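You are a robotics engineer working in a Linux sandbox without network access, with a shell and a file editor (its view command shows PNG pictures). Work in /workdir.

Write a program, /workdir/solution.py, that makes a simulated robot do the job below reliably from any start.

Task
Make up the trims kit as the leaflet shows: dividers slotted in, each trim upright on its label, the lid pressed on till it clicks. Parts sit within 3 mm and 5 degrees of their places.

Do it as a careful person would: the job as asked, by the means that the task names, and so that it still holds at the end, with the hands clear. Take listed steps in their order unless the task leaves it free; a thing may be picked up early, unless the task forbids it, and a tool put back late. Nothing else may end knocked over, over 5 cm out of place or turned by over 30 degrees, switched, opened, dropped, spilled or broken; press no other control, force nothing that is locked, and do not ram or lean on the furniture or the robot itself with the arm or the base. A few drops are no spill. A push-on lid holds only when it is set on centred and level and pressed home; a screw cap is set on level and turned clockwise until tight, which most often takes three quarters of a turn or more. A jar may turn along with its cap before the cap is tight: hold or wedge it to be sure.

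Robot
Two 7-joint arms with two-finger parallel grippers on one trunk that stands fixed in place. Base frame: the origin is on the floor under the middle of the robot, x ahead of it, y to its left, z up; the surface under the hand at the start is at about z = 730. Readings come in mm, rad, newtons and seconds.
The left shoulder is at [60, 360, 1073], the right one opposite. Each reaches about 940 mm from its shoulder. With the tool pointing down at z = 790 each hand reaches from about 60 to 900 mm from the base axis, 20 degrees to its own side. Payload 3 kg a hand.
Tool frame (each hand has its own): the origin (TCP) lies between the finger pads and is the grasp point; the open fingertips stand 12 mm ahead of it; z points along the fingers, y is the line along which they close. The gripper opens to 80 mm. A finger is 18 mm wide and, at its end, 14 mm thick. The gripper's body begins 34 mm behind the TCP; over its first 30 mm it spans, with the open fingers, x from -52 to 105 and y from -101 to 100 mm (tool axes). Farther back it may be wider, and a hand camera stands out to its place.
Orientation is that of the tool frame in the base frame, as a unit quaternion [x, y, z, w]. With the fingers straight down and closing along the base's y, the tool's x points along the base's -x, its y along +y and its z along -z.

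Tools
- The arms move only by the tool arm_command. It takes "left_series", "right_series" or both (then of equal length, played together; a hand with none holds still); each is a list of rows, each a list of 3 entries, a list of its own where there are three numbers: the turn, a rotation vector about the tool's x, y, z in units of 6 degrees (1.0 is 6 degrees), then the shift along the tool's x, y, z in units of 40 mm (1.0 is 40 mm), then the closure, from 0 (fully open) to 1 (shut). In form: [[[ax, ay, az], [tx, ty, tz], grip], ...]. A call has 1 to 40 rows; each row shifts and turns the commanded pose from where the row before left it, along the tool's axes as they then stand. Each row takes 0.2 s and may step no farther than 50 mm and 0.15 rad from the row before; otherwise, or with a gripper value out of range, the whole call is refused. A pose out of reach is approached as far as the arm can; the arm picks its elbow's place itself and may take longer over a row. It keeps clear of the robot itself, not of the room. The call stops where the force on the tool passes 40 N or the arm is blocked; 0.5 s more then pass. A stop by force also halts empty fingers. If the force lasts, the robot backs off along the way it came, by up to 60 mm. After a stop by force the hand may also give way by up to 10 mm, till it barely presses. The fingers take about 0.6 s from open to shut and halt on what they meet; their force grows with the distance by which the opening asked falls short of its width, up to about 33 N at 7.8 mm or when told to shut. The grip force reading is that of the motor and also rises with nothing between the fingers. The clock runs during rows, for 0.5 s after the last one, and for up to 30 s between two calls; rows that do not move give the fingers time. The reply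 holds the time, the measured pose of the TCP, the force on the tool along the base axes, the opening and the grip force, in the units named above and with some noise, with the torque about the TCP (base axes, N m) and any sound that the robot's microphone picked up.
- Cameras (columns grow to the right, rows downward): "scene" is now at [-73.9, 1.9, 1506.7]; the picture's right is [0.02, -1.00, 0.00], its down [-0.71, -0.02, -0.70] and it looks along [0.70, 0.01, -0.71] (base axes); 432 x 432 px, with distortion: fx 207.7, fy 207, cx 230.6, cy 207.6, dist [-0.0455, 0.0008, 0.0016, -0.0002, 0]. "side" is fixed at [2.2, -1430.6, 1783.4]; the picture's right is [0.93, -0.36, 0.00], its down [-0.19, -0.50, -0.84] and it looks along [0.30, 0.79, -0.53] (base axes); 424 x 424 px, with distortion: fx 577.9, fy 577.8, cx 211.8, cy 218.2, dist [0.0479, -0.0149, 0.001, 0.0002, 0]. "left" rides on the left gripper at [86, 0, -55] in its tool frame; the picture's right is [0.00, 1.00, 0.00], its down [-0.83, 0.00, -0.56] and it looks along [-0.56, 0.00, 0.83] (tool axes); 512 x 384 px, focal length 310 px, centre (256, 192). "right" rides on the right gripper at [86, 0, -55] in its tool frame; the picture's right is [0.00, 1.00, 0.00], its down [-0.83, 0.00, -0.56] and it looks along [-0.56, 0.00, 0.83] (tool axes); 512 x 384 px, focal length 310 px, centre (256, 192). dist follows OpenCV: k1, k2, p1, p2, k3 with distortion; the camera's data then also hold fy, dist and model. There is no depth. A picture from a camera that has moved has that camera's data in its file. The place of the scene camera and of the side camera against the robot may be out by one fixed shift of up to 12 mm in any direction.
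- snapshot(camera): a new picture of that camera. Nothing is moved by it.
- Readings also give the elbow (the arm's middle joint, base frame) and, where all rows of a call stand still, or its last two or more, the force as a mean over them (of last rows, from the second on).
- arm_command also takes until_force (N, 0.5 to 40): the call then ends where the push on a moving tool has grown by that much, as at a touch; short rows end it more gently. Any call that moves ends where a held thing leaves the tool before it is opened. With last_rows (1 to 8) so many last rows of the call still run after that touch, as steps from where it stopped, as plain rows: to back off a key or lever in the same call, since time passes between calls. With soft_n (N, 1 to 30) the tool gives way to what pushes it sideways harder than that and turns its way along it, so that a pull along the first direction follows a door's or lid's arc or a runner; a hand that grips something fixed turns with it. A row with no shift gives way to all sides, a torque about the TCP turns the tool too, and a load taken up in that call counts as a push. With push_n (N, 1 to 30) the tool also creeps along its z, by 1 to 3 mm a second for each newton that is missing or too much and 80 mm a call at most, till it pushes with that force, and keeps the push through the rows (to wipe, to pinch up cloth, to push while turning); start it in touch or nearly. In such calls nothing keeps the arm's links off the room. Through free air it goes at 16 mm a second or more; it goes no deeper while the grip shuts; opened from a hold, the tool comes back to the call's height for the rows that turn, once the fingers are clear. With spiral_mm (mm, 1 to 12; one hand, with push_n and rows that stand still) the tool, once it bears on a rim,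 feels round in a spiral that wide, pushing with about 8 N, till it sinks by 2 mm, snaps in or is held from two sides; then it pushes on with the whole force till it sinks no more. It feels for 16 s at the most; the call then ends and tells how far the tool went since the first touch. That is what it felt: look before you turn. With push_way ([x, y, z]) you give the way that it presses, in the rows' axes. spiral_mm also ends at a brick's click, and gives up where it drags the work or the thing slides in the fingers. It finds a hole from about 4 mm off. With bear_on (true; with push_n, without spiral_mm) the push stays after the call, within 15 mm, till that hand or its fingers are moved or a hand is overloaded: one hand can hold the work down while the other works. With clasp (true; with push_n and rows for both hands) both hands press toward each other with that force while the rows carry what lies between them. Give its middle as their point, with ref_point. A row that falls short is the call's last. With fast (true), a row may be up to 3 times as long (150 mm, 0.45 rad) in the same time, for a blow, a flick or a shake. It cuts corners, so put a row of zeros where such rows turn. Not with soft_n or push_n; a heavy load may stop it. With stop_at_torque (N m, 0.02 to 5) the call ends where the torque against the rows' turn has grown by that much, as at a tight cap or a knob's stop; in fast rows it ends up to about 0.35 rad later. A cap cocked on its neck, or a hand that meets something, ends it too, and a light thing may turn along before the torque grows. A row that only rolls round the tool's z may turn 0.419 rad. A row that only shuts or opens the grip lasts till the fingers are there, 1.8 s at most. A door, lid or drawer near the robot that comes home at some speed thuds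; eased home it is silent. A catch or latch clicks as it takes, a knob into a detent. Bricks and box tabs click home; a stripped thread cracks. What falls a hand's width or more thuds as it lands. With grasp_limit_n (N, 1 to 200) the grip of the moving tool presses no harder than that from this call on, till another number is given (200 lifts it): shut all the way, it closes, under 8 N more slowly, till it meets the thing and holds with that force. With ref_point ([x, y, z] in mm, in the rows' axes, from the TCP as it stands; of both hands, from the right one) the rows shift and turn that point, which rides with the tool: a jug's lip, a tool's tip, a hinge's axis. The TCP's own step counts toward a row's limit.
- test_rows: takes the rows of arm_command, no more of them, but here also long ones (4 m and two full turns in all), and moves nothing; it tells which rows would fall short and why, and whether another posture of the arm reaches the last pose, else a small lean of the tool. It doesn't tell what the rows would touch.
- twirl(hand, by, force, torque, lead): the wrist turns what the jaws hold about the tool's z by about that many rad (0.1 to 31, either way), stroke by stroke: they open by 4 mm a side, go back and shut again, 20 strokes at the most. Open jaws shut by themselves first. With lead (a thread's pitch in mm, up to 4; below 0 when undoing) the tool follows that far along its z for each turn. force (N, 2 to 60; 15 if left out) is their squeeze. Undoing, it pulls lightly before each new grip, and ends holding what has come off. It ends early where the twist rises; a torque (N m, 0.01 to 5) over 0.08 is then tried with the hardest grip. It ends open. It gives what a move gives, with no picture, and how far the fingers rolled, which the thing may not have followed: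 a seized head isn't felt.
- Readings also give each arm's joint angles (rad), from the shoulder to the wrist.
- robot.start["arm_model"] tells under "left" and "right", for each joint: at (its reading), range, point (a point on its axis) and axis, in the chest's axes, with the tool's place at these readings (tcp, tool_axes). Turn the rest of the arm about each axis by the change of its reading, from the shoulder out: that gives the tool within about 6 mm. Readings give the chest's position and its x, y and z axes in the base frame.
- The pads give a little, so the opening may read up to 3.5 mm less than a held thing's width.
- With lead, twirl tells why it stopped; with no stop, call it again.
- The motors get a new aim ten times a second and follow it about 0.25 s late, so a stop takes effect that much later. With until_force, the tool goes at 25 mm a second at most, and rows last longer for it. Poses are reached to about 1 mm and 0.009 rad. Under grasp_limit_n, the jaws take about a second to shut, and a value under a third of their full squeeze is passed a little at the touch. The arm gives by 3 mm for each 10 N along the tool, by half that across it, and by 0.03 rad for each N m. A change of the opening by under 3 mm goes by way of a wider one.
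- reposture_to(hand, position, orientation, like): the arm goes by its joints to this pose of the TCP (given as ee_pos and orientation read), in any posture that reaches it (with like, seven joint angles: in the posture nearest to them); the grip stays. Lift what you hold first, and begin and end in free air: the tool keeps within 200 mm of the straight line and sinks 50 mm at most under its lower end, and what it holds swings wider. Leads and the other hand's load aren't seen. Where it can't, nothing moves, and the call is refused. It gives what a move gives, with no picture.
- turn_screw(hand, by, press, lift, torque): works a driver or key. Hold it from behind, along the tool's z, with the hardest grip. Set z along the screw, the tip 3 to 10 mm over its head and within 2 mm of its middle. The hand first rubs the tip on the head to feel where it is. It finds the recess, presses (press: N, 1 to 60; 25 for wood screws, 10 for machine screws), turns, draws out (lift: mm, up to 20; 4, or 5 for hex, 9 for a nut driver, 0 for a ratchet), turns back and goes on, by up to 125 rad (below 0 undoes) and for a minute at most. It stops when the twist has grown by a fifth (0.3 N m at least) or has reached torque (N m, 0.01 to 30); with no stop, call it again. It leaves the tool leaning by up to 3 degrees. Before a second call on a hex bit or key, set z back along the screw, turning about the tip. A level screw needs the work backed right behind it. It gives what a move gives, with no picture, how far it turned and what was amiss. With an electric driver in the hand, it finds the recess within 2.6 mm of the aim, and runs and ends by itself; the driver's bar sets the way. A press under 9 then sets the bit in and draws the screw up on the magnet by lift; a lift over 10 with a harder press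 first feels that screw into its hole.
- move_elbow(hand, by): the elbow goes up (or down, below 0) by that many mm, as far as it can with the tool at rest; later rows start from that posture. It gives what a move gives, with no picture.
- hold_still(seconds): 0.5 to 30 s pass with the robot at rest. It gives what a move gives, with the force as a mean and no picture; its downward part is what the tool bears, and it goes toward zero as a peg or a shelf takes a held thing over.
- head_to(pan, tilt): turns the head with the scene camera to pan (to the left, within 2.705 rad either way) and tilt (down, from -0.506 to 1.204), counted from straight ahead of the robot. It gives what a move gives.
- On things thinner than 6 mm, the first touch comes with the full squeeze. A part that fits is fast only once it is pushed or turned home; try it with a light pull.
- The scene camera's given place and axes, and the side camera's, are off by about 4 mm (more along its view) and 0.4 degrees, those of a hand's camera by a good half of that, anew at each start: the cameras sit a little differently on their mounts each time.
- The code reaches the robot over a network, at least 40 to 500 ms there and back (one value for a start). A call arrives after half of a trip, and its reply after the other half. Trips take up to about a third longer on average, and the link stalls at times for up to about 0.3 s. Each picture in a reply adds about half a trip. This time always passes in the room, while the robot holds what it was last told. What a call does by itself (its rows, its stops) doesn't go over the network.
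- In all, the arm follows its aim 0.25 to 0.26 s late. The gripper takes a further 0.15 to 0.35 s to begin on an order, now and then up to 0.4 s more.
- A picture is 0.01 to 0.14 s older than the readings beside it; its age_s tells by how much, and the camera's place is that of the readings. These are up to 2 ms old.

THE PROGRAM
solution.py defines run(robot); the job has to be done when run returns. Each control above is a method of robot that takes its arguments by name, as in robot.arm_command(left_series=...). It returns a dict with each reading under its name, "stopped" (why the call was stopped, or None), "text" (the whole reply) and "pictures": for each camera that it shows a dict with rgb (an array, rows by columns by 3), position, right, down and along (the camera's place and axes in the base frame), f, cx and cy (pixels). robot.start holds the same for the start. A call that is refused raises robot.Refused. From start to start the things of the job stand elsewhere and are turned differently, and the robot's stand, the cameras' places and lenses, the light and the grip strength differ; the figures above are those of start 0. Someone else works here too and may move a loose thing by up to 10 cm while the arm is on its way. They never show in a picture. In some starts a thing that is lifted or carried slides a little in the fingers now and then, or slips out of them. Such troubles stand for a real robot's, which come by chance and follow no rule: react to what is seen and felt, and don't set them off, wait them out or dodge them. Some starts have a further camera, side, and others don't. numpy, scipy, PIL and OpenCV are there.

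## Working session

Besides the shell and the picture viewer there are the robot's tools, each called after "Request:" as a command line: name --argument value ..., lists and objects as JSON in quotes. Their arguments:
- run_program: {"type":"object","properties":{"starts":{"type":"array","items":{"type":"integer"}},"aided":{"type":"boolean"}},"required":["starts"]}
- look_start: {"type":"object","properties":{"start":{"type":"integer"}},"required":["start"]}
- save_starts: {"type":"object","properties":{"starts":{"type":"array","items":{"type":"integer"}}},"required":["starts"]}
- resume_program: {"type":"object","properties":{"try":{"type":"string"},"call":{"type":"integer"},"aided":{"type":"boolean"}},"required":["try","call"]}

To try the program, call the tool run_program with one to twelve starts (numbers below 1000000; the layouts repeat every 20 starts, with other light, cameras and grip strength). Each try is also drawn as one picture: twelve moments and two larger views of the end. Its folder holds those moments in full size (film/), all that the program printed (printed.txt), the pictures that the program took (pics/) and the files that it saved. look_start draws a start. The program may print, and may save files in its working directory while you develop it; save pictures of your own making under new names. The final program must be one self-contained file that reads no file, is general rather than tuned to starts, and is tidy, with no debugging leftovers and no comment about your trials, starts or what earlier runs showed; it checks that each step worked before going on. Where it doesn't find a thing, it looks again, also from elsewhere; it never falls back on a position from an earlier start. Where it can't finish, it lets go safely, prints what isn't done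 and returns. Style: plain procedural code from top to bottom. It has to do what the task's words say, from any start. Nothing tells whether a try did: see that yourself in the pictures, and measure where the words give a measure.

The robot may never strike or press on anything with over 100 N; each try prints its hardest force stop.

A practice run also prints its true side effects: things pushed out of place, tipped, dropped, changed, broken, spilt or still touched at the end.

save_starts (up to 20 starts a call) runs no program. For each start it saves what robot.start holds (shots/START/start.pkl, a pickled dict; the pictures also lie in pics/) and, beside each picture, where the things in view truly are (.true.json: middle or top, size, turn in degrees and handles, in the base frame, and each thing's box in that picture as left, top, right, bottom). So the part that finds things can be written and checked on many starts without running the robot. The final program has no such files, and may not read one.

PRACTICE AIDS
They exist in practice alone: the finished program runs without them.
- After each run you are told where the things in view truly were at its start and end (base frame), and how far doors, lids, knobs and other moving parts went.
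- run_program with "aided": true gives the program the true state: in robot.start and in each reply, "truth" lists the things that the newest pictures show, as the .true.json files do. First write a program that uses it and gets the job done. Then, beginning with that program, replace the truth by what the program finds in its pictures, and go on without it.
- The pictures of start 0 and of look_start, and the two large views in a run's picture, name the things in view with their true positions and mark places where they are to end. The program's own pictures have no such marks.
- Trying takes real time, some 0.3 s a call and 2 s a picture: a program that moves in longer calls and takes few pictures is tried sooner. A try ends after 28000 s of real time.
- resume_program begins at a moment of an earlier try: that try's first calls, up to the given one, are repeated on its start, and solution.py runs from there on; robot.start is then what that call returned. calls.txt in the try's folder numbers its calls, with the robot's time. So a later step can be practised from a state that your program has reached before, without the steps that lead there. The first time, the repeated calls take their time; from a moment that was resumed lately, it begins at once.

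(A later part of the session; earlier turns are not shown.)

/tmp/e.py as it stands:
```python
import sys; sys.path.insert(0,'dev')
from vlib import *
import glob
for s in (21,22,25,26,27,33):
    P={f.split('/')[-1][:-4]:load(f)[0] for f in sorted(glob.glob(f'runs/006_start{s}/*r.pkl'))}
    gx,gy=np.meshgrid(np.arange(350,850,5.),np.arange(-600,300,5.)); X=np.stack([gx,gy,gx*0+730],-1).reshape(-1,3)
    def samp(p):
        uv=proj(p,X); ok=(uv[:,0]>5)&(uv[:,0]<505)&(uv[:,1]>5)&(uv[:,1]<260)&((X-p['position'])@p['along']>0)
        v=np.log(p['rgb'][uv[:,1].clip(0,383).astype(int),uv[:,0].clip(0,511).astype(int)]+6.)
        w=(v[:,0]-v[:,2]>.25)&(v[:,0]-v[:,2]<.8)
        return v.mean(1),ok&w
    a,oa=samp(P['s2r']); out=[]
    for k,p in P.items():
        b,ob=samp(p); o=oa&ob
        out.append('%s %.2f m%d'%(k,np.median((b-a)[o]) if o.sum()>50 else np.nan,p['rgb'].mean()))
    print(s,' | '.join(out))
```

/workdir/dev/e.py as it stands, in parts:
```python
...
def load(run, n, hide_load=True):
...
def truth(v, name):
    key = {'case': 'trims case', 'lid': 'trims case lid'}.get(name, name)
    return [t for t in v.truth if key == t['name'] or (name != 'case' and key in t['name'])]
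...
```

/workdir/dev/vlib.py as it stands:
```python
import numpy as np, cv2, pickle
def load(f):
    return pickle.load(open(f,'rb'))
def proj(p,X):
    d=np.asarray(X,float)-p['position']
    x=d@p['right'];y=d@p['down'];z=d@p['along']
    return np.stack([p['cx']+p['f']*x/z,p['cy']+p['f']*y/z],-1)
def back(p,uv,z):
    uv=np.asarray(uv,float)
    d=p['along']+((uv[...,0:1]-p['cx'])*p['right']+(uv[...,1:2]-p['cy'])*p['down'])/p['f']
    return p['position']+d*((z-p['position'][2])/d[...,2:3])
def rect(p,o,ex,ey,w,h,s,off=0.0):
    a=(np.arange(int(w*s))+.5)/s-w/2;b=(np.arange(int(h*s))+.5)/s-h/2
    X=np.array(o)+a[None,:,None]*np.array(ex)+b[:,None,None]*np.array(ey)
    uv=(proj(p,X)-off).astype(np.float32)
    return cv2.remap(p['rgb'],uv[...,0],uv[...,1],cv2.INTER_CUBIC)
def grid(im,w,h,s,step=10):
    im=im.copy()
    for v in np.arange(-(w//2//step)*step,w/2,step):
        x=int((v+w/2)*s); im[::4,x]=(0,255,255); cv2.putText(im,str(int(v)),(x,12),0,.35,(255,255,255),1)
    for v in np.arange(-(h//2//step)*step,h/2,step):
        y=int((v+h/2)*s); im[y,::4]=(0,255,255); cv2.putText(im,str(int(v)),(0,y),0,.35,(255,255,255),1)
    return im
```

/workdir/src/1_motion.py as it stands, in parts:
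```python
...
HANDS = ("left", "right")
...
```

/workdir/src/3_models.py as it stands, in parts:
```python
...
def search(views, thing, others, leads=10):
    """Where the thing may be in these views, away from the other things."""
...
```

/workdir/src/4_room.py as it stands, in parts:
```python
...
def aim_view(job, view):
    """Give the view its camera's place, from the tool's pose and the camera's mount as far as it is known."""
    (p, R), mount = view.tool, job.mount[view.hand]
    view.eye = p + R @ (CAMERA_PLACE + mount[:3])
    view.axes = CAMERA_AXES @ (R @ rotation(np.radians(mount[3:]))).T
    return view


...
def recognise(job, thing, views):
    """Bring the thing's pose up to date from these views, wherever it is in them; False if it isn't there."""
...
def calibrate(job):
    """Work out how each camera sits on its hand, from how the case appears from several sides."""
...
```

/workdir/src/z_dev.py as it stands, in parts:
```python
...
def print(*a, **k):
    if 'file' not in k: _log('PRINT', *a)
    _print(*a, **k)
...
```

Request:
run_program --starts '[120,122,123,124,125,126,128,129]' --aided true

```text
start 120: the program ran to its end; ended at 576 s after 366 calls; force stops 0; side effects: none; picture: runs/041_start120/film.png
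truly, at the start (base frame, mm): trims case middle [682.0, 23.0, 756.0], turned -103.0 degrees; long divider middle [558.0, -305.0, 758.0], turned -90.0 degrees; short divider middle [591.0, -245.0, 758.0], turned -90.0 degrees; short divider middle [621.0, -365.0, 758.0], turned -90.0 degrees; short divider middle [651.0, -245.0, 758.0], turned -90.0 degrees; small white spool middle [692.0, 528.0, 749.0], turned -12.0 degrees; small red spool middle [424.0, 357.0, 749.0], turned 51.0 degrees; small blue spool middle [527.0, 153.0, 749.0], turned -122.0 degrees; needle tube middle [796.0, 424.0, 757.0], turned -8.0 degrees; elastic roll middle [588.0, 302.0, 753.0], turned 144.0 degrees; size label roll middle [611.0, 240.0, 753.0], turned -127.0 degrees; orange button pot middle [457.0, 45.0, 748.0], turned -124.0 degrees; press stud tin middle [465.0, 183.0, 744.0], turned -36.0 degrees; trims case lid middle [751.0, -305.0, 752.0], turned -90.0 degrees; small pink spool middle [578.0, 359.0, 757.0], turned -90.0 degrees; trims kit parts board middle [683.0, -305.0, 740.0], turned -90.0 degrees
truly, at the end (base frame, mm): trims case middle [675.0, 23.0, 756.0], turned -104.0 degrees; long divider middle [675.0, 23.0, 756.0], turned -104.0 degrees; short divider middle [690.0, 82.0, 756.0], turned -14.0 degrees; short divider middle [675.0, 23.0, 756.0], turned -14.0 degrees; short divider middle [660.0, -36.0, 756.0], turned -14.0 degrees; small white spool middle [729.0, 104.0, 755.0], turned -49.0 degrees; small red spool middle [714.0, 45.0, 755.0], turned 42.0 degrees; small blue spool middle [700.0, -14.0, 755.0], turned -128.0 degrees; needle tube middle [686.0, -74.0, 755.0], turned -42.0 degrees; elastic roll middle [664.0, 121.0, 751.0], turned 131.0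 degrees; size label roll middle [648.0, 60.0, 751.0], turned -132.0 degrees; orange button pot middle [635.0, 0.0, 754.0], turned -113.0 degrees; press stud tin middle [620.0, -57.0, 750.0], turned -40.0 degrees; trims case lid middle [675.0, 23.0, 789.0], turned -104.0 degrees; small pink spool middle [578.0, 359.0, 757.0], turned -90.0 degrees; purple button pot middle [653.0, 427.0, 756.0], turned -90.0 degrees
the white spool slipped out of the fingers; trying again
The kit is made up and the lid has clicked on.

start 122: the program ran to its end; ended at 877 s after 508 calls; force stops 0; side effects: none; picture: runs/041_start122/film.png
truly, at the start (base frame, mm): trims case middle [693.0, -205.0, 756.0], turned 22.0 degrees; long divider middle [608.0, -505.0, 758.0], turned -90.0 degrees; short divider middle [641.0, -445.0, 758.0], turned -90.0 degrees; short divider middle [671.0, -565.0, 758.0], turned -90.0 degrees; short divider middle [701.0, -445.0, 758.0], turned -90.0 degrees; small white spool middle [824.0, 95.0, 757.0], turned -92.0 degrees; small red spool middle [568.0, -51.0, 749.0], turned 7.0 degrees; small blue spool middle [866.0, 171.0, 757.0], turned -63.0 degrees; needle tube middle [557.0, 31.0, 741.0], turned -91.0 degrees; elastic roll middle [472.0, 51.0, 745.0], turned 22.0 degrees; size label roll middle [782.0, -4.0, 753.0], turned -179.0 degrees; orange button pot middle [760.0, 190.0, 756.0], turned 170.0 degrees; press stud tin middle [508.0, -115.0, 744.0], turned 104.0 degrees; trims case lid middle [879.0, -567.0, 752.0], turned -6.0 degrees; small pink spool middle [628.0, 159.0, 757.0], turned -90.0 degrees; trims kit parts board middle [733.0, 125.0, 734.0], turned -90.0 degrees
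truly, at the end (base frame, mm): trims case middle [684.0, -202.0, 756.0], turned 22.0 degrees; long divider middle [684.0, -202.0, 756.0], turned -158.0 degrees; short divider middle [628.0, -224.0, 756.0], turned -68.0 degrees; short divider middle [684.0, -202.0, 756.0], turned -68.0 degrees; short divider middle [741.0, -179.0, 756.0], turned -68.0 degrees; small white spool middle [587.0, -206.0, 755.0], turned -135.0 degrees; small red spool middle [644.0, -181.0, 755.0], turned -6.0 degrees; small blue spool middle [700.0, -160.0, 755.0], turned -44.0 degrees; needle tube middle [758.0, -137.0, 755.0], turned 143.0 degrees; elastic roll middle [611.0, -266.0, 751.0], turned -8.0 degrees; size label roll middle [668.0, -244.0, 751.0], turned 122.0 degrees; orange button pot middle [725.0, -221.0, 754.0], turned 111.0 degrees; press stud tin middle [782.0, -199.0, 750.0], turned 105.0 degrees; trims case lid middle [684.0, -202.0, 789.0], turned 22.0 degrees; trims kit parts board middle [732.0, -505.0, 740.0], turned -90.0 degrees
the needle tube slipped out of the fingers; trying again
the blue spool slipped out of the fingers; trying again
The kit is made up and the lid has clicked on.

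start 123: the program ran to its end; ended at 800 s after 505 calls; force stops 0; side effects: none; picture: runs/041_start123/film.png
truly, at the start (base frame, mm): trims case middle [711.0, -88.0, 756.0], turned -174.0 degrees; long divider middle [608.0, -355.0, 758.0], turned -90.0 degrees; short divider middle [641.0, -295.0, 758.0], turned -90.0 degrees; short divider middle [671.0, -415.0, 758.0], turned -90.0 degrees; short divider middle [701.0, -295.0, 758.0], turned -90.0 degrees; small white spool middle [821.0, 293.0, 757.0], turned -7.0 degrees; small red spool middle [440.0, 338.0, 749.0], turned -109.0 degrees; small blue spool middle [804.0, 77.0, 749.0], turned -90.0 degrees; needle tube middle [768.0, 182.0, 757.0], turned 168.0 degrees; elastic roll middle [897.0, 249.0, 745.0], turned -47.0 degrees; size label roll middle [618.0, 461.0, 745.0], turned 63.0 degrees; orange button pot middle [495.0, 172.0, 748.0], turned -166.0 degrees; press stud tin middle [563.0, 94.0, 744.0], turned 115.0 degrees; trims case lid middle [801.0, -355.0, 752.0], turned -90.0 degrees; trims kit parts board middle [733.0, -355.0, 740.0], turned -90.0 degrees; small pink spool middle [628.0, 309.0, 757.0], turned -90.0 degrees
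truly, at the end (base frame, mm): trims case middle [681.0, -117.0, 756.0], turned -173.0 degrees; long divider middle [680.0, -116.0, 756.0], turned -173.0 degrees; short divider middle [742.0, -110.0, 756.0], turned -83.0 degrees; short divider middle [680.0, -117.0, 756.0], turned -84.0 degrees; short divider middle [620.0, -123.0, 756.0], turned -84.0 degrees; small white spool middle [775.0, -140.0, 755.0], turned -52.0 degrees; small red spool middle [716.0, -147.0, 755.0], turned -152.0 degrees; small blue spool middle [654.0, -154.0, 755.0], turned -79.0 degrees; needle tube middle [594.0, -160.0, 755.0], turned 94.0 degrees; elastic roll middle [767.0, -73.0, 751.0], turned -106.0 degrees; size label roll middle [707.0, -80.0, 751.0], turned 60.0 degrees; orange button pot middle [647.0, -87.0, 754.0], turned 149.0 degrees; press stud tin middle [585.0, -94.0, 750.0], turned 86.0 degrees; trims case lid middle [681.0, -117.0, 789.0], turned -173.0 degrees; small pink spool middle [628.0, 309.0, 757.0], turned -90.0 degrees; purple button pot middle [703.0, 377.0, 756.0], turned -90.0 degrees
the short divider slipped out of the fingers; trying again
the blue spool slipped out of the fingers; trying again
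The kit is made up and the lid has clicked on.

start 124: the program ran to its end; ended at 597 s after 395 calls; force stops 0; side effects: none; picture: runs/041_start124/film.png
truly, at the start (base frame, mm): trims case middle [481.0, -253.0, 756.0], turned 4.0 degrees; long divider middle [558.0, -505.0, 758.0], turned -90.0 degrees; short divider middle [591.0, -445.0, 758.0], turned -90.0 degrees; short divider middle [621.0, -565.0, 758.0], turned -90.0 degrees; short divider middle [651.0, -445.0, 758.0], turned -90.0 degrees; small white spool middle [746.0, 14.0, 757.0], turned -90.0 degrees; small red spool middle [788.0, 18.0, 757.0], turned -179.0 degrees; small blue spool middle [725.0, 188.0, 757.0], turned -105.0 degrees; needle tube middle [653.0, 46.0, 757.0], turned -11.0 degrees; elastic roll middle [493.0, -108.0, 745.0], turned 132.0 degrees; size label roll middle [464.0, 33.0, 745.0], turned -121.0 degrees; orange button pot middle [481.0, 165.0, 748.0], turned 110.0 degrees; press stud tin middle [507.0, 300.0, 744.0], turned 132.0 degrees; trims case lid middle [751.0, -505.0, 752.0], turned -90.0 degrees; small pink spool middle [578.0, 159.0, 757.0], turned -90.0 degrees; trims kit parts board middle [683.0, 125.0, 734.0], turned -90.0 degrees
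truly, at the end (base frame, mm): trims case middle [475.0, -257.0, 756.0], turned 4.0 degrees; long divider middle [475.0, -256.0, 756.0], turned -176.0 degrees; short divider middle [414.0, -261.0, 756.0], turned -86.0 degrees; short divider middle [475.0, -257.0, 756.0], turned -86.0 degrees; short divider middle [536.0, -253.0, 756.0], turned -86.0 degrees; small white spool middle [383.0, -229.0, 755.0], turned -152.0 degrees; small red spool middle [442.0, -225.0, 755.0], turned 178.0 degrees; small blue spool middle [504.0, -221.0, 755.0], turned 179.0 degrees; needle tube middle [564.0, -217.0, 755.0], turned -57.0 degrees; elastic roll middle [386.0, -297.0, 751.0], turned 100.0 degrees; size label roll middle [448.0, -293.0, 751.0], turned -169.0 degrees; orange button pot middle [508.0, -289.0, 754.0], turned 64.0 degrees; press stud tin middle [569.0, -284.0, 750.0], turned 71.0 degrees; trims case lid middle [475.0, -257.0, 789.0], turned -176.0 degrees; trims kit parts board middle [683.0, -505.0, 740.0], turned -90.0 degrees; purple button pot middle [653.0, 227.0, 756.0], turned -90.0 degrees
The kit is made up and the lid has clicked on.

start 125: the program ran to its end; ended at 715 s after 469 calls; force stops 0; side effects: none; picture: runs/041_start125/film.png
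truly, at the start (base frame, mm): trims case middle [727.0, -210.0, 756.0], turned -90.0 degrees; long divider middle [658.0, -505.0, 758.0], turned -90.0 degrees; short divider middle [691.0, -445.0, 758.0], turned -90.0 degrees; short divider middle [721.0, -565.0, 758.0], turned -90.0 degrees; short divider middle [751.0, -445.0, 758.0], turned -90.0 degrees; small white spool middle [869.0, -147.0, 749.0], turned -55.0 degrees; small red spool middle [491.0, 48.0, 749.0], turned 89.0 degrees; small blue spool middle [800.0, 106.0, 757.0], turned -8.0 degrees; needle tube middle [615.0, -217.0, 749.0], turned 122.0 degrees; elastic roll middle [850.0, -211.0, 745.0], turned -42.0 degrees; size label roll middle [587.0, 184.0, 745.0], turned 82.0 degrees; orange button pot middle [661.0, -24.0, 752.0], turned -26.0 degrees; press stud tin middle [676.0, 333.0, 744.0], turned -87.0 degrees; trims case lid middle [851.0, -505.0, 752.0], turned -90.0 degrees; small pink spool middle [678.0, 159.0, 757.0], turned -90.0 degrees; trims kit parts board middle [783.0, -505.0, 740.0], turned -90.0 degrees
truly, at the end (base frame, mm): trims case middle [720.0, -216.0, 756.0], turned -90.0 degrees; long divider middle [721.0, -216.0, 756.0], turned -90.0 degrees; short divider middle [721.0, -155.0, 756.0], turned 180.0 degrees; short divider middle [721.0, -216.0, 756.0], turned 180.0 degrees; short divider middle [720.0, -277.0, 756.0], turned 180.0 degrees; small white spool middle [754.0, -124.0, 755.0], turned -95.0 degrees; small red spool middle [754.0, -184.0, 755.0], turned 64.0 degrees; small blue spool middle [754.0, -246.0, 755.0], turned -19.0 degrees; needle tube middle [754.0, -307.0, 755.0], turned 157.0 degrees; elastic roll middle [687.0, -124.0, 751.0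], turned -83.0 degrees; size label roll middle [686.0, -186.0, 751.0], turned 42.0 degrees; orange button pot middle [685.0, -246.0, 754.0], turned -19.0 degrees; press stud tin middle [686.0, -307.0, 750.0], turned -128.0 degrees; trims case lid middle [720.0, -216.0, 789.0], turned -90.0 degrees; trims kit parts board middle [783.0, -505.0, 740.0], turned -90.0 degrees
The kit is made up and the lid has clicked on.

start 126: the program ran to its end; ended at 649 s after 433 calls; force stops 0; side effects: none; picture: runs/041_start126/film.png
truly, at the start (base frame, mm): trims case middle [428.0, -88.0, 756.0], turned -10.0 degrees; long divider middle [558.0, -405.0, 758.0], turned -90.0 degrees; short divider middle [591.0, -345.0, 758.0], turned -90.0 degrees; short divider middle [621.0, -465.0, 758.0], turned -90.0 degrees; short divider middle [651.0, -345.0, 758.0], turned -90.0 degrees; small white spool middle [450.0, 228.0, 749.0], turned 79.0 degrees; small red spool middle [601.0, 422.0, 749.0], turned 109.0 degrees; small blue spool middle [421.0, 124.0, 749.0], turned 103.0 degrees; needle tube middle [481.0, 33.0, 749.0], turned 2.0 degrees; elastic roll middle [526.0, 285.0, 750.0], turned -20.0 degrees; size label roll middle [821.0, 195.0, 753.0], turned -67.0 degrees; orange button pot middle [733.0, 375.0, 752.0], turned 86.0 degrees; press stud tin middle [764.0, 104.0, 752.0], turned 135.0 degrees; trims case lid middle [817.0, -437.0, 752.0], turned -20.0 degrees; small pink spool middle [578.0, 259.0, 757.0], turned -90.0 degrees; purple button pot middle [653.0, 327.0, 756.0], turned -90.0 degrees
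truly, at the end (base frame, mm): trims case middle [419.0, -146.0, 756.0], turned -10.0 degrees; long divider middle [419.0, -146.0, 756.0], turned -10.0 degrees; short divider middle [358.0, -135.0, 756.0], turned -100.0 degrees; short divider middle [419.0, -146.0, 756.0], turned -100.0 degrees; short divider middle [479.0, -156.0, 756.0], turned -100.0 degrees; small white spool middle [333.0, -98.0, 755.0], turned 5.0 degrees; small red spool middle [394.0, -106.0, 755.0], turned 18.0 degrees; small blue spool middle [454.0, -118.0, 755.0], turned 43.0 degrees; needle tube middle [516.0, -128.0, 755.0], turned -57.0 degrees; elastic roll middle [323.0, -164.0, 751.0], turned 10.0 degrees; size label roll middle [384.0, -173.0, 751.0], turned -158.0 degrees; orange button pot middle [444.0, -184.0, 754.0], turned 23.0 degrees; press stud tin middle [503.0, -193.0, 750.0], turned 106.0 degrees; trims case lid middle [419.0, -146.0, 789.0], turned -10.0 degrees; purple button pot middle [653.0, 327.0, 756.0], turned -90.0 degrees; small pink spool middle [578.0, 259.0, 757.0], turned -90.0 degrees
the red spool slipped out of the fingers; trying again
The kit is made up and the lid has clicked on.

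start 128: the program crashed; ended at 45 s after 39 calls; force stops 0; side effects: none; picture: runs/041_start128/film.png
truly, at the start (base frame, mm): trims case middle [638.0, -134.0, 756.0], turned -94.0 degrees; long divider middle [558.0, -455.0, 758.0], turned -90.0 degrees; short divider middle [591.0, -395.0, 758.0], turned -90.0 degrees; short divider middle [621.0, -515.0, 758.0], turned -90.0 degrees; short divider middle [651.0, -395.0, 758.0], turned -90.0 degrees; small white spool middle [450.0, -36.0, 749.0], turned -66.0 degrees; small red spool middle [548.0, 128.0, 757.0], turned 157.0 degrees; small blue spool middle [749.0, 116.0, 757.0], turned -76.0 degrees; needle tube middle [737.0, 355.0, 749.0], turned -150.0 degrees; elastic roll middle [428.0, 327.0, 745.0], turned 52.0 degrees; size label roll middle [785.0, -196.0, 745.0], turned -34.0 degrees; orange button pot middle [771.0, 178.0, 756.0], turned 65.0 degrees; press stud tin middle [479.0, -127.0, 744.0], turned -55.0 degrees; trims case lid middle [751.0, -455.0, 752.0], turned -90.0 degrees; small pink spool middle [562.0, 206.0, 757.0], turned -90.0 degrees; trims kit parts board middle [667.0, 171.0, 734.0], turned -90.0 degrees
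truly, at the end (base frame, mm): trims case middle [638.0, -134.0, 756.0], turned -94.0 degrees; long divider middle [558.0, -455.0, 758.0], turned -90.0 degrees; short divider middle [591.0, -395.0, 758.0], turned -90.0 degrees; short divider middle [621.0, -515.0, 758.0], turned -90.0 degrees; short divider middle [651.0, -395.0, 758.0], turned -90.0 degrees; small white spool middle [450.0, -36.0, 749.0], turned -66.0 degrees; small red spool middle [548.0, 128.0, 757.0], turned 157.0 degrees; small blue spool middle [749.0, 116.0, 757.0], turned -76.0 degrees; needle tube middle [737.0, 355.0, 749.0], turned -150.0 degrees; elastic roll middle [428.0, 327.0, 745.0], turned 52.0 degrees; size label roll middle [785.0, -196.0, 745.0], turned -34.0 degrees; orange button pot middle [771.0, 178.0, 756.0], turned 65.0 degrees; press stud tin middle [479.0, -127.0, 744.0], turned -55.0 degrees; trims case lid middle [751.0, -455.0, 752.0], turned -90.0 degrees; trims kit parts board middle [683.0, -455.0, 740.0], turned -90.0 degrees; purple button pot middle [637.0, 273.0, 756.0], turned -90.0 degrees
Stopping: the case is nowhere to be seen
Traceback (most recent call last):
  File "solution.py", line 1839, in run
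    withdraw(job)
    ~~~~~~~~^^^^^
  File "solution.py", line 1864, in w
    if after: after(r, *a, **k)
              ~~~~~^^^^^^^^^^^^
  File "solution.py", line 1930, in _result
    yaw = _yaw(job.case.R); yaw += np.clip((c[0]['yaw'] - yaw + 90) % 180 - 90 - np.clip((c[0]['yaw'] - yaw + 90) % 180 - 90, -0.5, 0.5), -90, 90)
  File "solution.py", line 1867, in _yaw
    def _yaw(R): return np.degrees(np.arctan2(R[1, 0], R[0, 0]))
                                              ~^^^^^^
TypeError: 'NoneType' object is not subscriptable

start 129: the program ran to its end; ended at 523 s after 342 calls; force stops 0; side effects: none; picture: runs/041_start129/film.png
truly, at the start (base frame, mm): trims case middle [604.0, 42.0, 756.0], turned 166.0 degrees; long divider middle [608.0, -255.0, 758.0], turned -90.0 degrees; short divider middle [641.0, -195.0, 758.0], turned -90.0 degrees; short divider middle [671.0, -315.0, 758.0], turned -90.0 degrees; short divider middle [701.0, -195.0, 758.0], turned -90.0 degrees; small white spool middle [519.0, 183.0, 749.0], turned -47.0 degrees; small red spool middle [734.0, 176.0, 749.0], turned 164.0 degrees; small blue spool middle [771.0, 247.0, 757.0], turned -147.0 degrees; needle tube middle [828.0, 333.0, 757.0], turned -12.0 degrees; elastic roll middle [674.0, 431.0, 753.0], turned -179.0 degrees; size label roll middle [792.0, 467.0, 753.0], turned 63.0 degrees; orange button pot middle [488.0, 557.0, 748.0], turned 85.0 degrees; press stud tin middle [591.0, 209.0, 744.0], turned -54.0 degrees; trims case lid middle [855.0, -305.0, 750.0], turned 83.0 degrees; trims kit parts board middle [733.0, -255.0, 740.0], turned -90.0 degrees; small pink spool middle [628.0, 409.0, 757.0], turned -90.0 degrees
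truly, at the end (base frame, mm): trims case middle [601.0, 38.0, 756.0], turned 166.0 degrees; long divider middle [601.0, 37.0, 756.0], turned -14.0 degrees; short divider middle [660.0, 22.0, 756.0], turned -104.0 degrees; short divider middle [601.0, 38.0, 756.0], turned -104.0 degrees; short divider middle [542.0, 53.0, 756.0], turned -104.0 degrees; small white spool middle [681.0, -18.0, 755.0], turned -41.0 degrees; small red spool middle [622.0, -3.0, 755.0], turned 170.0 degrees; small blue spool middle [563.0, 13.0, 755.0], turned -140.0 degrees; needle tube middle [505.0, 28.0, 755.0], turned -11.0 degrees; elastic roll middle [698.0, 47.0, 751.0], turned 112.0 degrees; size label roll middle [639.0, 63.0, 751.0], turned 54.0 degrees; orange button pot middle [580.0, 78.0, 754.0], turned 62.0 degrees; press stud tin middle [521.0, 94.0, 750.0], turned -48.0 degrees; trims case lid middle [601.0, 38.0, 789.0], turned 166.0 degrees; small pink spool middle [628.0, 409.0, 757.0], turned -90.0 degrees; blue jersey middle [491.0, -740.0, 752.0]
The kit is made up and the lid has clicked on.
```

```bash
cd /workdir; grep -H RESULT runs/041*/log.txt | cut -c6-150; cat runs/041_start128/log.txt | cut -c1-200; python3 dev/e.py 041_start128 2 4 6 8 10 12
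```

```text
041_start120/log.txt:  576  RESULT OK [(1.6, 0, 'size label roll'), (1.5, 0, 'orange button pot'), (1.2, 0, 'red spool')] tilt 1
041_start122/log.txt:  876  RESULT OK [(2.0, 0, 'white spool'), (1.3, 0, 'orange button pot'), (1.2, 0, 'needle tube')] tilt 0
041_start123/log.txt:  800  RESULT OK [(1.4, 0, 'long divider'), (1.3, 0, 'needle tube'), (1.2, 0, 'elastic roll')] tilt 0
041_start124/log.txt:  597  RESULT OK [(1.9, 0, 'white spool'), (1.1, 0, 'size label roll'), (1.0, 0, 'long divider')] tilt 0
041_start125/log.txt:  714  RESULT OK [(1.8, 0, 'red spool'), (1.4, 0, 'needle tube'), (1.0, 0, 'short divider')] tilt 0
041_start126/log.txt:  649  RESULT OK [(1.9, 0, 'press stud tin'), (1.7, 0, 'red spool'), (1.5, 0, 'white spool')] tilt 0
041_start129/log.txt:  523  RESULT OK [(1.3, 0, 'needle tube'), (1.0, 0, 'long divider'), (0.9, 0, 'elastic roll')] tilt 0
   20  see case [1, 2] False None  ['e0.35 t0.53 s2.80 x', 'e0.10 t0.22 s2.84 x'] 
   20  FIND_AGAIN  case cpu 3 wall 28
   42   see case [13, 14] False None  ['e0.36 t0.52 s2.78 x', 'e0.09 t0.23 s2.99 x'] 
   42  PRINT Stopping: the case is nowhere to be seen
```

View /workdir/v/m1.png

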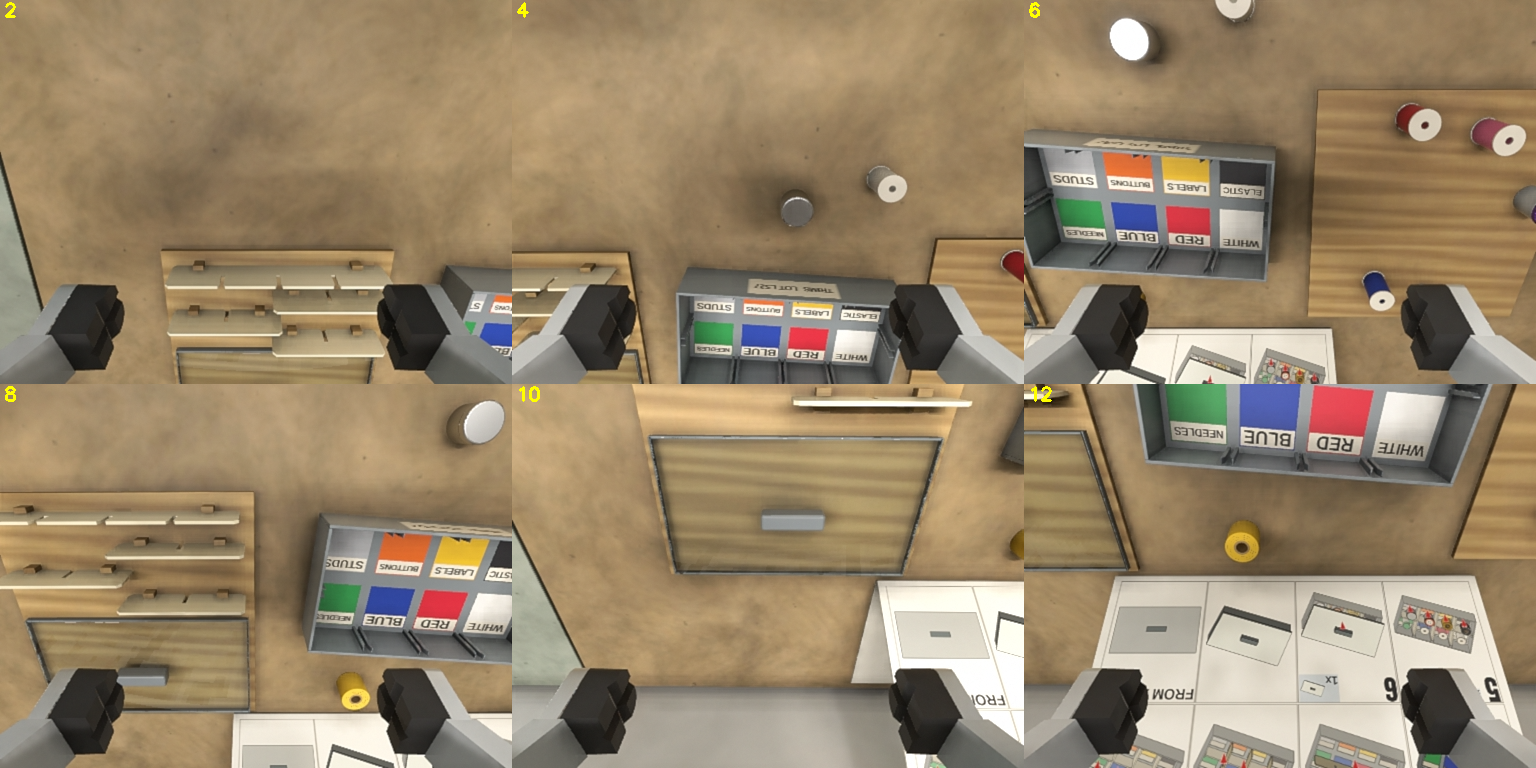

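```bash
cd /workdir; cat > dev/margins.py <<'E'
import glob,re,os,sys,collections,numpy as np
S=collections.defaultdict(list)
for d in sorted(glob.glob('/workdir/runs/0*')):
    if os.path.basename(d)<sys.argv[1] or not os.path.exists(d+'/log.txt'): continue
    for l in open(d+'/log.txt'):
        m=re.search(r"see (.*?) \[([\d, ]*)\] (True|False) .*?\['e(\S+) t(\S+) s([\d.]+)",l)
        m0=re.search(r"see (.*?) \[([\d, ]*)\] (True|False)",l)
        if not m0: continue
        kind='survey' if ',' in m0.group(2) else 'single'
        S[m0.group(1),kind].append((m0.group(3)=='True',)+(tuple(map(float,m.groups()[3:])) if m else (0,0,0))+(os.path.basename(d)[1:].replace('_start','_')+':'+m0.group(2).split(',')[0],))
for k,v in sorted(S.items(),key=lambda kv:kv[0][::-1]):
    ok=[x for x in v if x[0]]
    print('%-18s %s n%4d miss %2d'%(*k,len(v),len(v)-len(ok)),'e',np.sort([x[1] for x in ok])[:4],'med %.2f'%np.median([x[1] for x in ok]),'t',np.sort([x[2] for x in ok])[:3],[ '%s e%.2f t%.2f'%(x[4],x[1],x[2]) for x in v if not x[0]][-3:])
E
python3 dev/margins.py 035 | cut -c1-230; grep -h mount runs/03[5-9]*/log.txt runs/04*/log.txt | awk '{print $1}' | sort -n | uniq -c | paste -sd' '
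```

```text
blue spool         single n  51 miss  0 e [0.69 0.74 0.74 0.78] med 0.86 t [0.3  0.33 0.41] []
case               single n 949 miss  2 e [0.45 0.46 0.48 0.48] med 0.68 t [0.24 0.25 0.27] ['40_108:38 e0.36 t0.18', '40_108: e0.00 t0.00']
elastic roll       single n  68 miss  0 e [0.77 0.78 0.83 0.89] med 1.06 t [0.35 0.51 0.51] []
lid                single n  30 miss  0 e [0.49 0.54 0.55 0.56] med 0.62 t [0.64 0.68 0.72] []
long divider       single n  35 miss  0 e [0.62 0.68 0.69 0.7 ] med 0.77 t [0.4  0.43 0.45] []
needle tube        single n 363 miss 113 e [0.37 0.38 0.39 0.4 ] med 0.75 t [0.14 0.17 0.17] ['39_119:101 e0.86 t0.17', '39_119:103 e0.84 t0.18', '39_119:105 e0.86 t0.17']
orange button pot  single n 111 miss  5 e [0.55 0.56 0.59 0.59] med 0.69 t [0.3  0.33 0.35] ['38_99:172 e0.40 t0.48', '38_99:175 e0.39 t0.49', '38_99:178 e0.38 t0.51']
press stud tin     single n 170 miss  3 e [0.39 0.39 0.39 0.39] med 0.63 t [0.18 0.2  0.24] ['40_108:23 e0.56 t0.10', '40_108:25 e0.57 t0.10', '40_108: e0.00 t0.00']
red spool          single n  84 miss  2 e [0.61 0.66 0.68 0.69] med 0.84 t [0.18 0.23 0.27] ['38_84:48 e0.86 t0.22', '39_101:179 e0.00 t0.00']
short divider      single n 103 miss  0 e [0.48 0.48 0.49 0.49] med 0.62 t [0.31 0.4  0.41] []
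size label roll    single n  61 miss  0 e [0.76 0.79 0.81 0.84] med 0.93 t [0.43 0.46 0.47] []
white spool        single n  80 miss  0 e [0.64 0.65 0.65 0.7 ] med 0.88 t [0.48 0.49 0.5 ] []
blue spool         survey n  42 miss  0 e [0.72 0.73 0.75 0.75] med 0.86 t [0.36 0.42 0.44] []
board              survey n  84 miss  0 e [0.46 0.72 0.74 0.76] med 0.94 t [0.62 0.62 0.62] []
case               survey n  53 miss  2 e [0.37 0.43 0.44 0.44] med 0.62 t [0.29 0.34 0.36] ['41_128:1 e0.35 t0.53', '41_128:13 e0.36 t0.52']
elastic roll       survey n  42 miss  0 e [0.68 0.75 0.78 0.78] med 0.94 t [0.52 0.55 0.56] []
leaflet            survey n  84 miss  6 e [0.6  0.62 0.64 0.65] med 0.87 t [0.27 0.28 0.28] ['39_105:1 e0.00 t0.00', '41_125:1 e0.00 t0.00', '41_125:1 e0.00 t0.00']
lid                survey n  42 miss  0 e [0.57 0.58 0.6  0.6 ] med 0.67 t [0.69 0.7  0.71] []
long divider       survey n   1 miss  0 e [0.61] med 0.61 t [0.67] []
needle tube        survey n  52 miss 10 e [0.56 0.68 0.69 0.7 ] med 0.75 t [0.5  0.5  0.51] ['38_99:234 e0.40 t0.29', '38_99:250 e0.36 t0.43', '38_99:266 e0.36 t0.22']
orange button pot  survey n  42 miss  0 e [0.61 0.63 0.64 0.64] med 0.69 t [0.43 0.52 0.52] []
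pink spool         survey n  42 miss  0 e [0.71 0.76 0.78 0.78] med 0.85 t [0.57 0.63 0.67] []
press stud tin     survey n  42 miss  0 e [0.56 0.6  0.61 0.63] med 0.72 t [0.45 0.48 0.49] []
purple button pot  survey n  42 miss  0 e [0.68 0.69 0.7  0.71] med 0.76 t [0.63 0.63 0.64] []
red spool          survey n  45 miss  3 e [0.51 0.58 0.66 0.68] med 0.83 t [0.57 0.57 0.57] ['38_99:1 e0.49 t0.48', '39_101:1 e0.81 t0.21', '39_119:1 e0.52 t0.45']
short divider      survey n   3 miss  0 e [0.39 0.44 0.48] med 0.44 t [0.55 0.75 0.84] []
size label roll    survey n  42 miss  0 e [0.66 0.75 0.76 0.8 ] med 0.88 t [0.65 0.68 0.71] []
white spool        survey n  42 miss  0 e [0.62 0.64 0.64 0.72] med 0.85 t [0.43 0.45 0.46] []
      4 54       3 56       3 57       3 58       7 59       2 60       2 61       3 62       1 63       3 64       4 66       1 68       1 69       3 70       1 72       1 73
```

```bash
cd /workdir; cat > dev/d14.py <<'E'
import sys,os; sys.path.insert(0,'/workdir/dev')
from e import *
import e
from multiprocessing import Pool
def one(run):
    job,_=load(run,1); mount=job.mount; job.mount={h:np.zeros(6) for h in HANDS}
    views=[aim_view(job,load(run,k)[1]) for k in range(1,19)]
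    out=run+' mounts %s'%[np.round(np.linalg.norm(m[:3]),1).item() for m in mount.values()]
    tr=np.array([t for v in views for t in truth(v,'case')][0]['centre'])
    for h in HANDS:
        vs=[v for v in views[:12] if v.hand==h]
        f=max(search(vs,job.case,[]),key=lambda f:f.quality,default=None)
        out+=' | '+(f and 'e%.2f t%.2f s%.1f d%.0f'%(f.edges,f.tones,f.share,np.linalg.norm(f.p-tr)) or 'none')
    if not any(recognise(job,job.case,[v for v in views[:12] if v.hand in hs]) for hs in (HANDS,['right'],['left'])): return out+' NOT FOUND'
    job.survey=views[:12]; extra=iter(views[12:])
    e.look_at=lambda *a,**k:[next(extra)]
    ls=e.least_squares; res=[]; pol=e.polish; fits=[]
    e.least_squares=lambda f,x:(res.append(ls(f,x)),res[-1])[1]
    e.polish=lambda *a,**k:(fits.append(pol(*a,**k)),fits[-1])[1]
    try: calibrate(job)
    except Exception as x: out+=' FAIL'
    e.least_squares=ls; e.polish=pol
    return out+' | max err %.2f'%np.abs(res[0].fun).max()+' close e '+' '.join('%.2f'%f.edges for f in fits[-6:])+' min s %.2f'%min(f.share for f in fits[-6:])
print('\n'.join(Pool(2).map(one,[os.path.basename(d) for d in sorted(glob.glob('/workdir/runs/0*')) if os.path.basename(d)>=sys.argv[1]])))
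E
time python3 dev/d14.py 036
```

```text
036_start69 mounts [5.4, 2.3] | e0.50 t0.47 s1.4 d3 | e0.82 t0.61 s1.5 d2 | max err 0.41 close e 0.96 0.93 0.93 1.00 1.01 0.98 min s 0.66
036_start72 mounts [2.2, 3.9] | e0.24 t0.25 s0.4 d78 | e0.59 t0.52 s2.8 d4 | max err 0.53 close e 0.89 0.92 1.02 1.01 1.02 1.03 min s 0.64
036_start73 mounts [2.7, 2.2] | e0.73 t0.56 s1.4 d3 | e0.74 t0.53 s2.0 d3 | max err 0.38 close e 1.02 0.98 0.98 1.01 1.02 0.99 min s 0.64
036_start74 mounts [1.9, 5.2] | e0.74 t0.54 s1.7 d2 | e0.56 t0.50 s1.3 d1 | max err 0.40 close e 1.01 0.99 0.97 0.87 0.89 1.00 min s 0.62
036_start75 mounts [3.1, 4.3] | e0.61 t0.39 s0.5 d5 | e0.62 t0.61 s1.5 d2 | max err 0.36 close e 0.95 0.92 0.96 0.93 0.93 0.91 min s 0.65
036_start76 mounts [3.4, 2.9] | e0.64 t0.62 s0.9 d4 | e0.81 t0.65 s1.3 d2 | max err 0.38 close e 0.97 0.97 0.94 1.00 1.00 0.99 min s 0.65
036_start77 mounts [2.7, 2.2] | e0.49 t0.46 s0.4 d3 | e0.66 t0.50 s2.4 d3 | max err 0.43 close e 0.91 0.91 0.94 0.93 0.92 0.92 min s 0.66
036_start78 mounts [1.4, 3.2] | e0.80 t0.50 s1.5 d1 | e0.56 t0.53 s1.7 d2 | max err 0.48 close e 0.96 0.94 0.96 0.78 0.85 0.89 min s 0.64
037_start10 mounts [4.9, 1.1] | e0.59 t0.55 s1.0 d4 | e0.83 t0.62 s1.5 d1 | max err 0.38 close e 1.04 1.01 1.00 1.01 1.00 1.00 min s 0.64
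037_start11 mounts [1.8, 1.6] | e0.26 t0.26 s0.3 d447 | e0.77 t0.64 s2.1 d2 | max err 0.37 close e 0.98 0.96 0.99 1.01 1.02 1.01 min s 0.63
037_start8 mounts [1.7, 1.9] | e0.20 t0.23 s0.3 d401 | e0.65 t0.58 s2.7 d1 | max err 0.53 close e 0.89 0.97 1.02 1.05 1.03 1.02 min s 0.65
037_start9 mounts [3.2, 2.5] | e0.73 t0.56 s1.4 d4 | e0.82 t0.61 s1.5 d3 | max err 0.37 close e 1.01 1.00 0.99 0.98 0.95 0.96 min s 0.66
038_start81 mounts [2.6, 3.0] | e0.56 t0.50 s1.0 d0 | e0.66 t0.50 s2.1 d3 | max err 0.40 close e 1.00 0.99 1.02 0.96 0.95 0.95 min s 0.66
038_start84 mounts [1.9, 5.2] | e0.23 t0.23 s0.2 d448 | e0.63 t0.54 s2.2 d5 | max err 0.36 close e 1.00 0.99 1.00 0.94 0.96 0.95 min s 0.67
038_start87 mounts [2.8, 2.7] | e0.53 t0.40 s0.4 d4 | e0.67 t0.52 s2.4 d1 | max err 0.41 close e 0.95 0.97 1.00 0.89 0.91 0.91 min s 0.68
038_start90 mounts [7.9, 2.6] | e0.45 t0.53 s1.0 d3 | e0.75 t0.61 s1.5 d3 | max err 0.49 close e 0.98 0.98 0.99 0.92 0.93 0.91 min s 0.64
038_start93 mounts [4.3, 2.6] | e0.80 t0.59 s1.3 d2 | e0.70 t0.50 s2.0 d1 | max err 0.82 close e 1.05 1.02 1.00 0.99 1.00 0.97 min s 0.66
038_start99 mounts [1.6, 4.7] | e0.55 t0.38 s0.3 d2 | e0.44 t0.53 s2.8 d2 | max err 0.47 close e 0.80 0.76 0.98 0.89 0.96 0.96 min s 0.64
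039_start101 mounts [5.3, 2.6] | e0.66 t0.53 s1.0 d5 | e0.65 t0.54 s2.2 d3 | max err 0.37 close e 0.98 0.98 1.04 1.03 0.99 1.00 min s 0.65
039_start102 mounts [2.2, 3.4] | e0.05 t0.24 s1.9 d765 | e0.54 t0.55 s2.9 d4 | max err 0.46 close e 0.95 0.83 1.01 0.99 1.01 1.03 min s 0.69
039_start105 mounts [3.8, 3.5] | e0.19 t0.22 s0.4 d298 | e0.48 t0.55 s3.2 d2 | max err 0.55 close e 0.82 0.89 0.99 0.98 0.97 1.00 min s 0.66
039_start107 mounts [3.0, 5.0] | e0.59 t0.43 s0.4 d3 | e0.46 t0.57 s2.5 d3 | max err 0.37 close e 1.01 1.01 1.03 1.04 1.02 1.03 min s 0.66
039_start113 mounts [7.1, 2.7] | e0.45 t0.58 s1.3 d7 | e0.68 t0.54 s1.9 d3 | max err 0.92 close e 0.96 0.94 0.94 0.92 0.94 0.92 min s 0.66
039_start119 mounts [2.3, 6.4] | e0.57 t0.35 s0.3 d3 | e0.38 t0.49 s2.9 d1 | max err 0.64 close e 0.84 0.82 1.01 0.92 1.00 1.00 min s 0.62
040_start108 mounts [5.2, 3.6] | e0.13 t0.16 s1.9 d729 | e0.63 t0.54 s2.7 d4 | max err 0.42 close e 0.86 0.95 1.02 0.96 0.94 0.95 min s 0.65
040_start110 mounts [3.4, 2.3] | e0.65 t0.67 s1.0 d1 | e0.71 t0.63 s1.5 d1 | max err 0.32 close e 0.99 0.99 0.98 1.01 1.01 0.99 min s 0.63
040_start121 mounts [1.0, 0.4] | e0.71 t0.55 s1.0 d1 | e0.76 t0.52 s2.2 d1 | max err 0.30 close e 1.00 0.99 1.03 1.06 1.03 1.02 min s 0.65
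041_start120 mounts [1.5, 1.8] | e0.60 t0.51 s1.3 d1 | e0.76 t0.50 s1.8 d2 | max err 0.39 close e 1.01 1.00 1.00 1.04 1.02 1.05 min s 0.68
041_start122 mounts [5.9, 2.5] | e0.24 t0.24 s0.3 d267 | e0.59 t0.52 s2.8 d2 | max err 0.52 close e 0.92 0.79 0.97 0.97 1.00 1.01 min s 0.67
041_start123 mounts [6.1, 1.8] | e0.52 t0.35 s0.6 d4 | e0.71 t0.60 s2.5 d3 | max err 0.47 close e 0.95 0.80 0.96 1.01 1.01 1.01 min s 0.66
041_start124 mounts [1.6, 2.5] | e0.20 t0.25 s0.3 d431 | e0.60 t0.63 s2.2 d2 | max err 0.68 close e 0.91 0.92 0.92 0.99 1.03 1.00 min s 0.64
041_start125 mounts [3.2, 3.8] | e0.16 t0.27 s0.4 d292 | e0.43 t0.47 s3.2 d5 | max err 0.67 close e 0.80 0.86 0.95 0.95 0.95 0.95 min s 0.68
041_start126 mounts [8.4, 1.6] | e0.54 t0.52 s0.5 d4 | e0.82 t0.64 s1.5 d2 | max err 0.56 close e 1.03 0.96 1.03 1.02 1.02 0.99 min s 0.62
041_start128 mounts [0.0, 0.0] | e0.32 t0.18 s0.5 d393 | e0.35 t0.54 s2.7 d2 NOT FOUND
041_start129 mounts [5.2, 1.8] | e0.47 t0.53 s1.4 d2 | e0.76 t0.60 s1.5 d2 | max err 0.38 close e 1.02 1.02 0.98 0.92 0.93 0.91 min s 0.64
real	3m6.724s
user	5m50.576s
sys	0m1.249s
```

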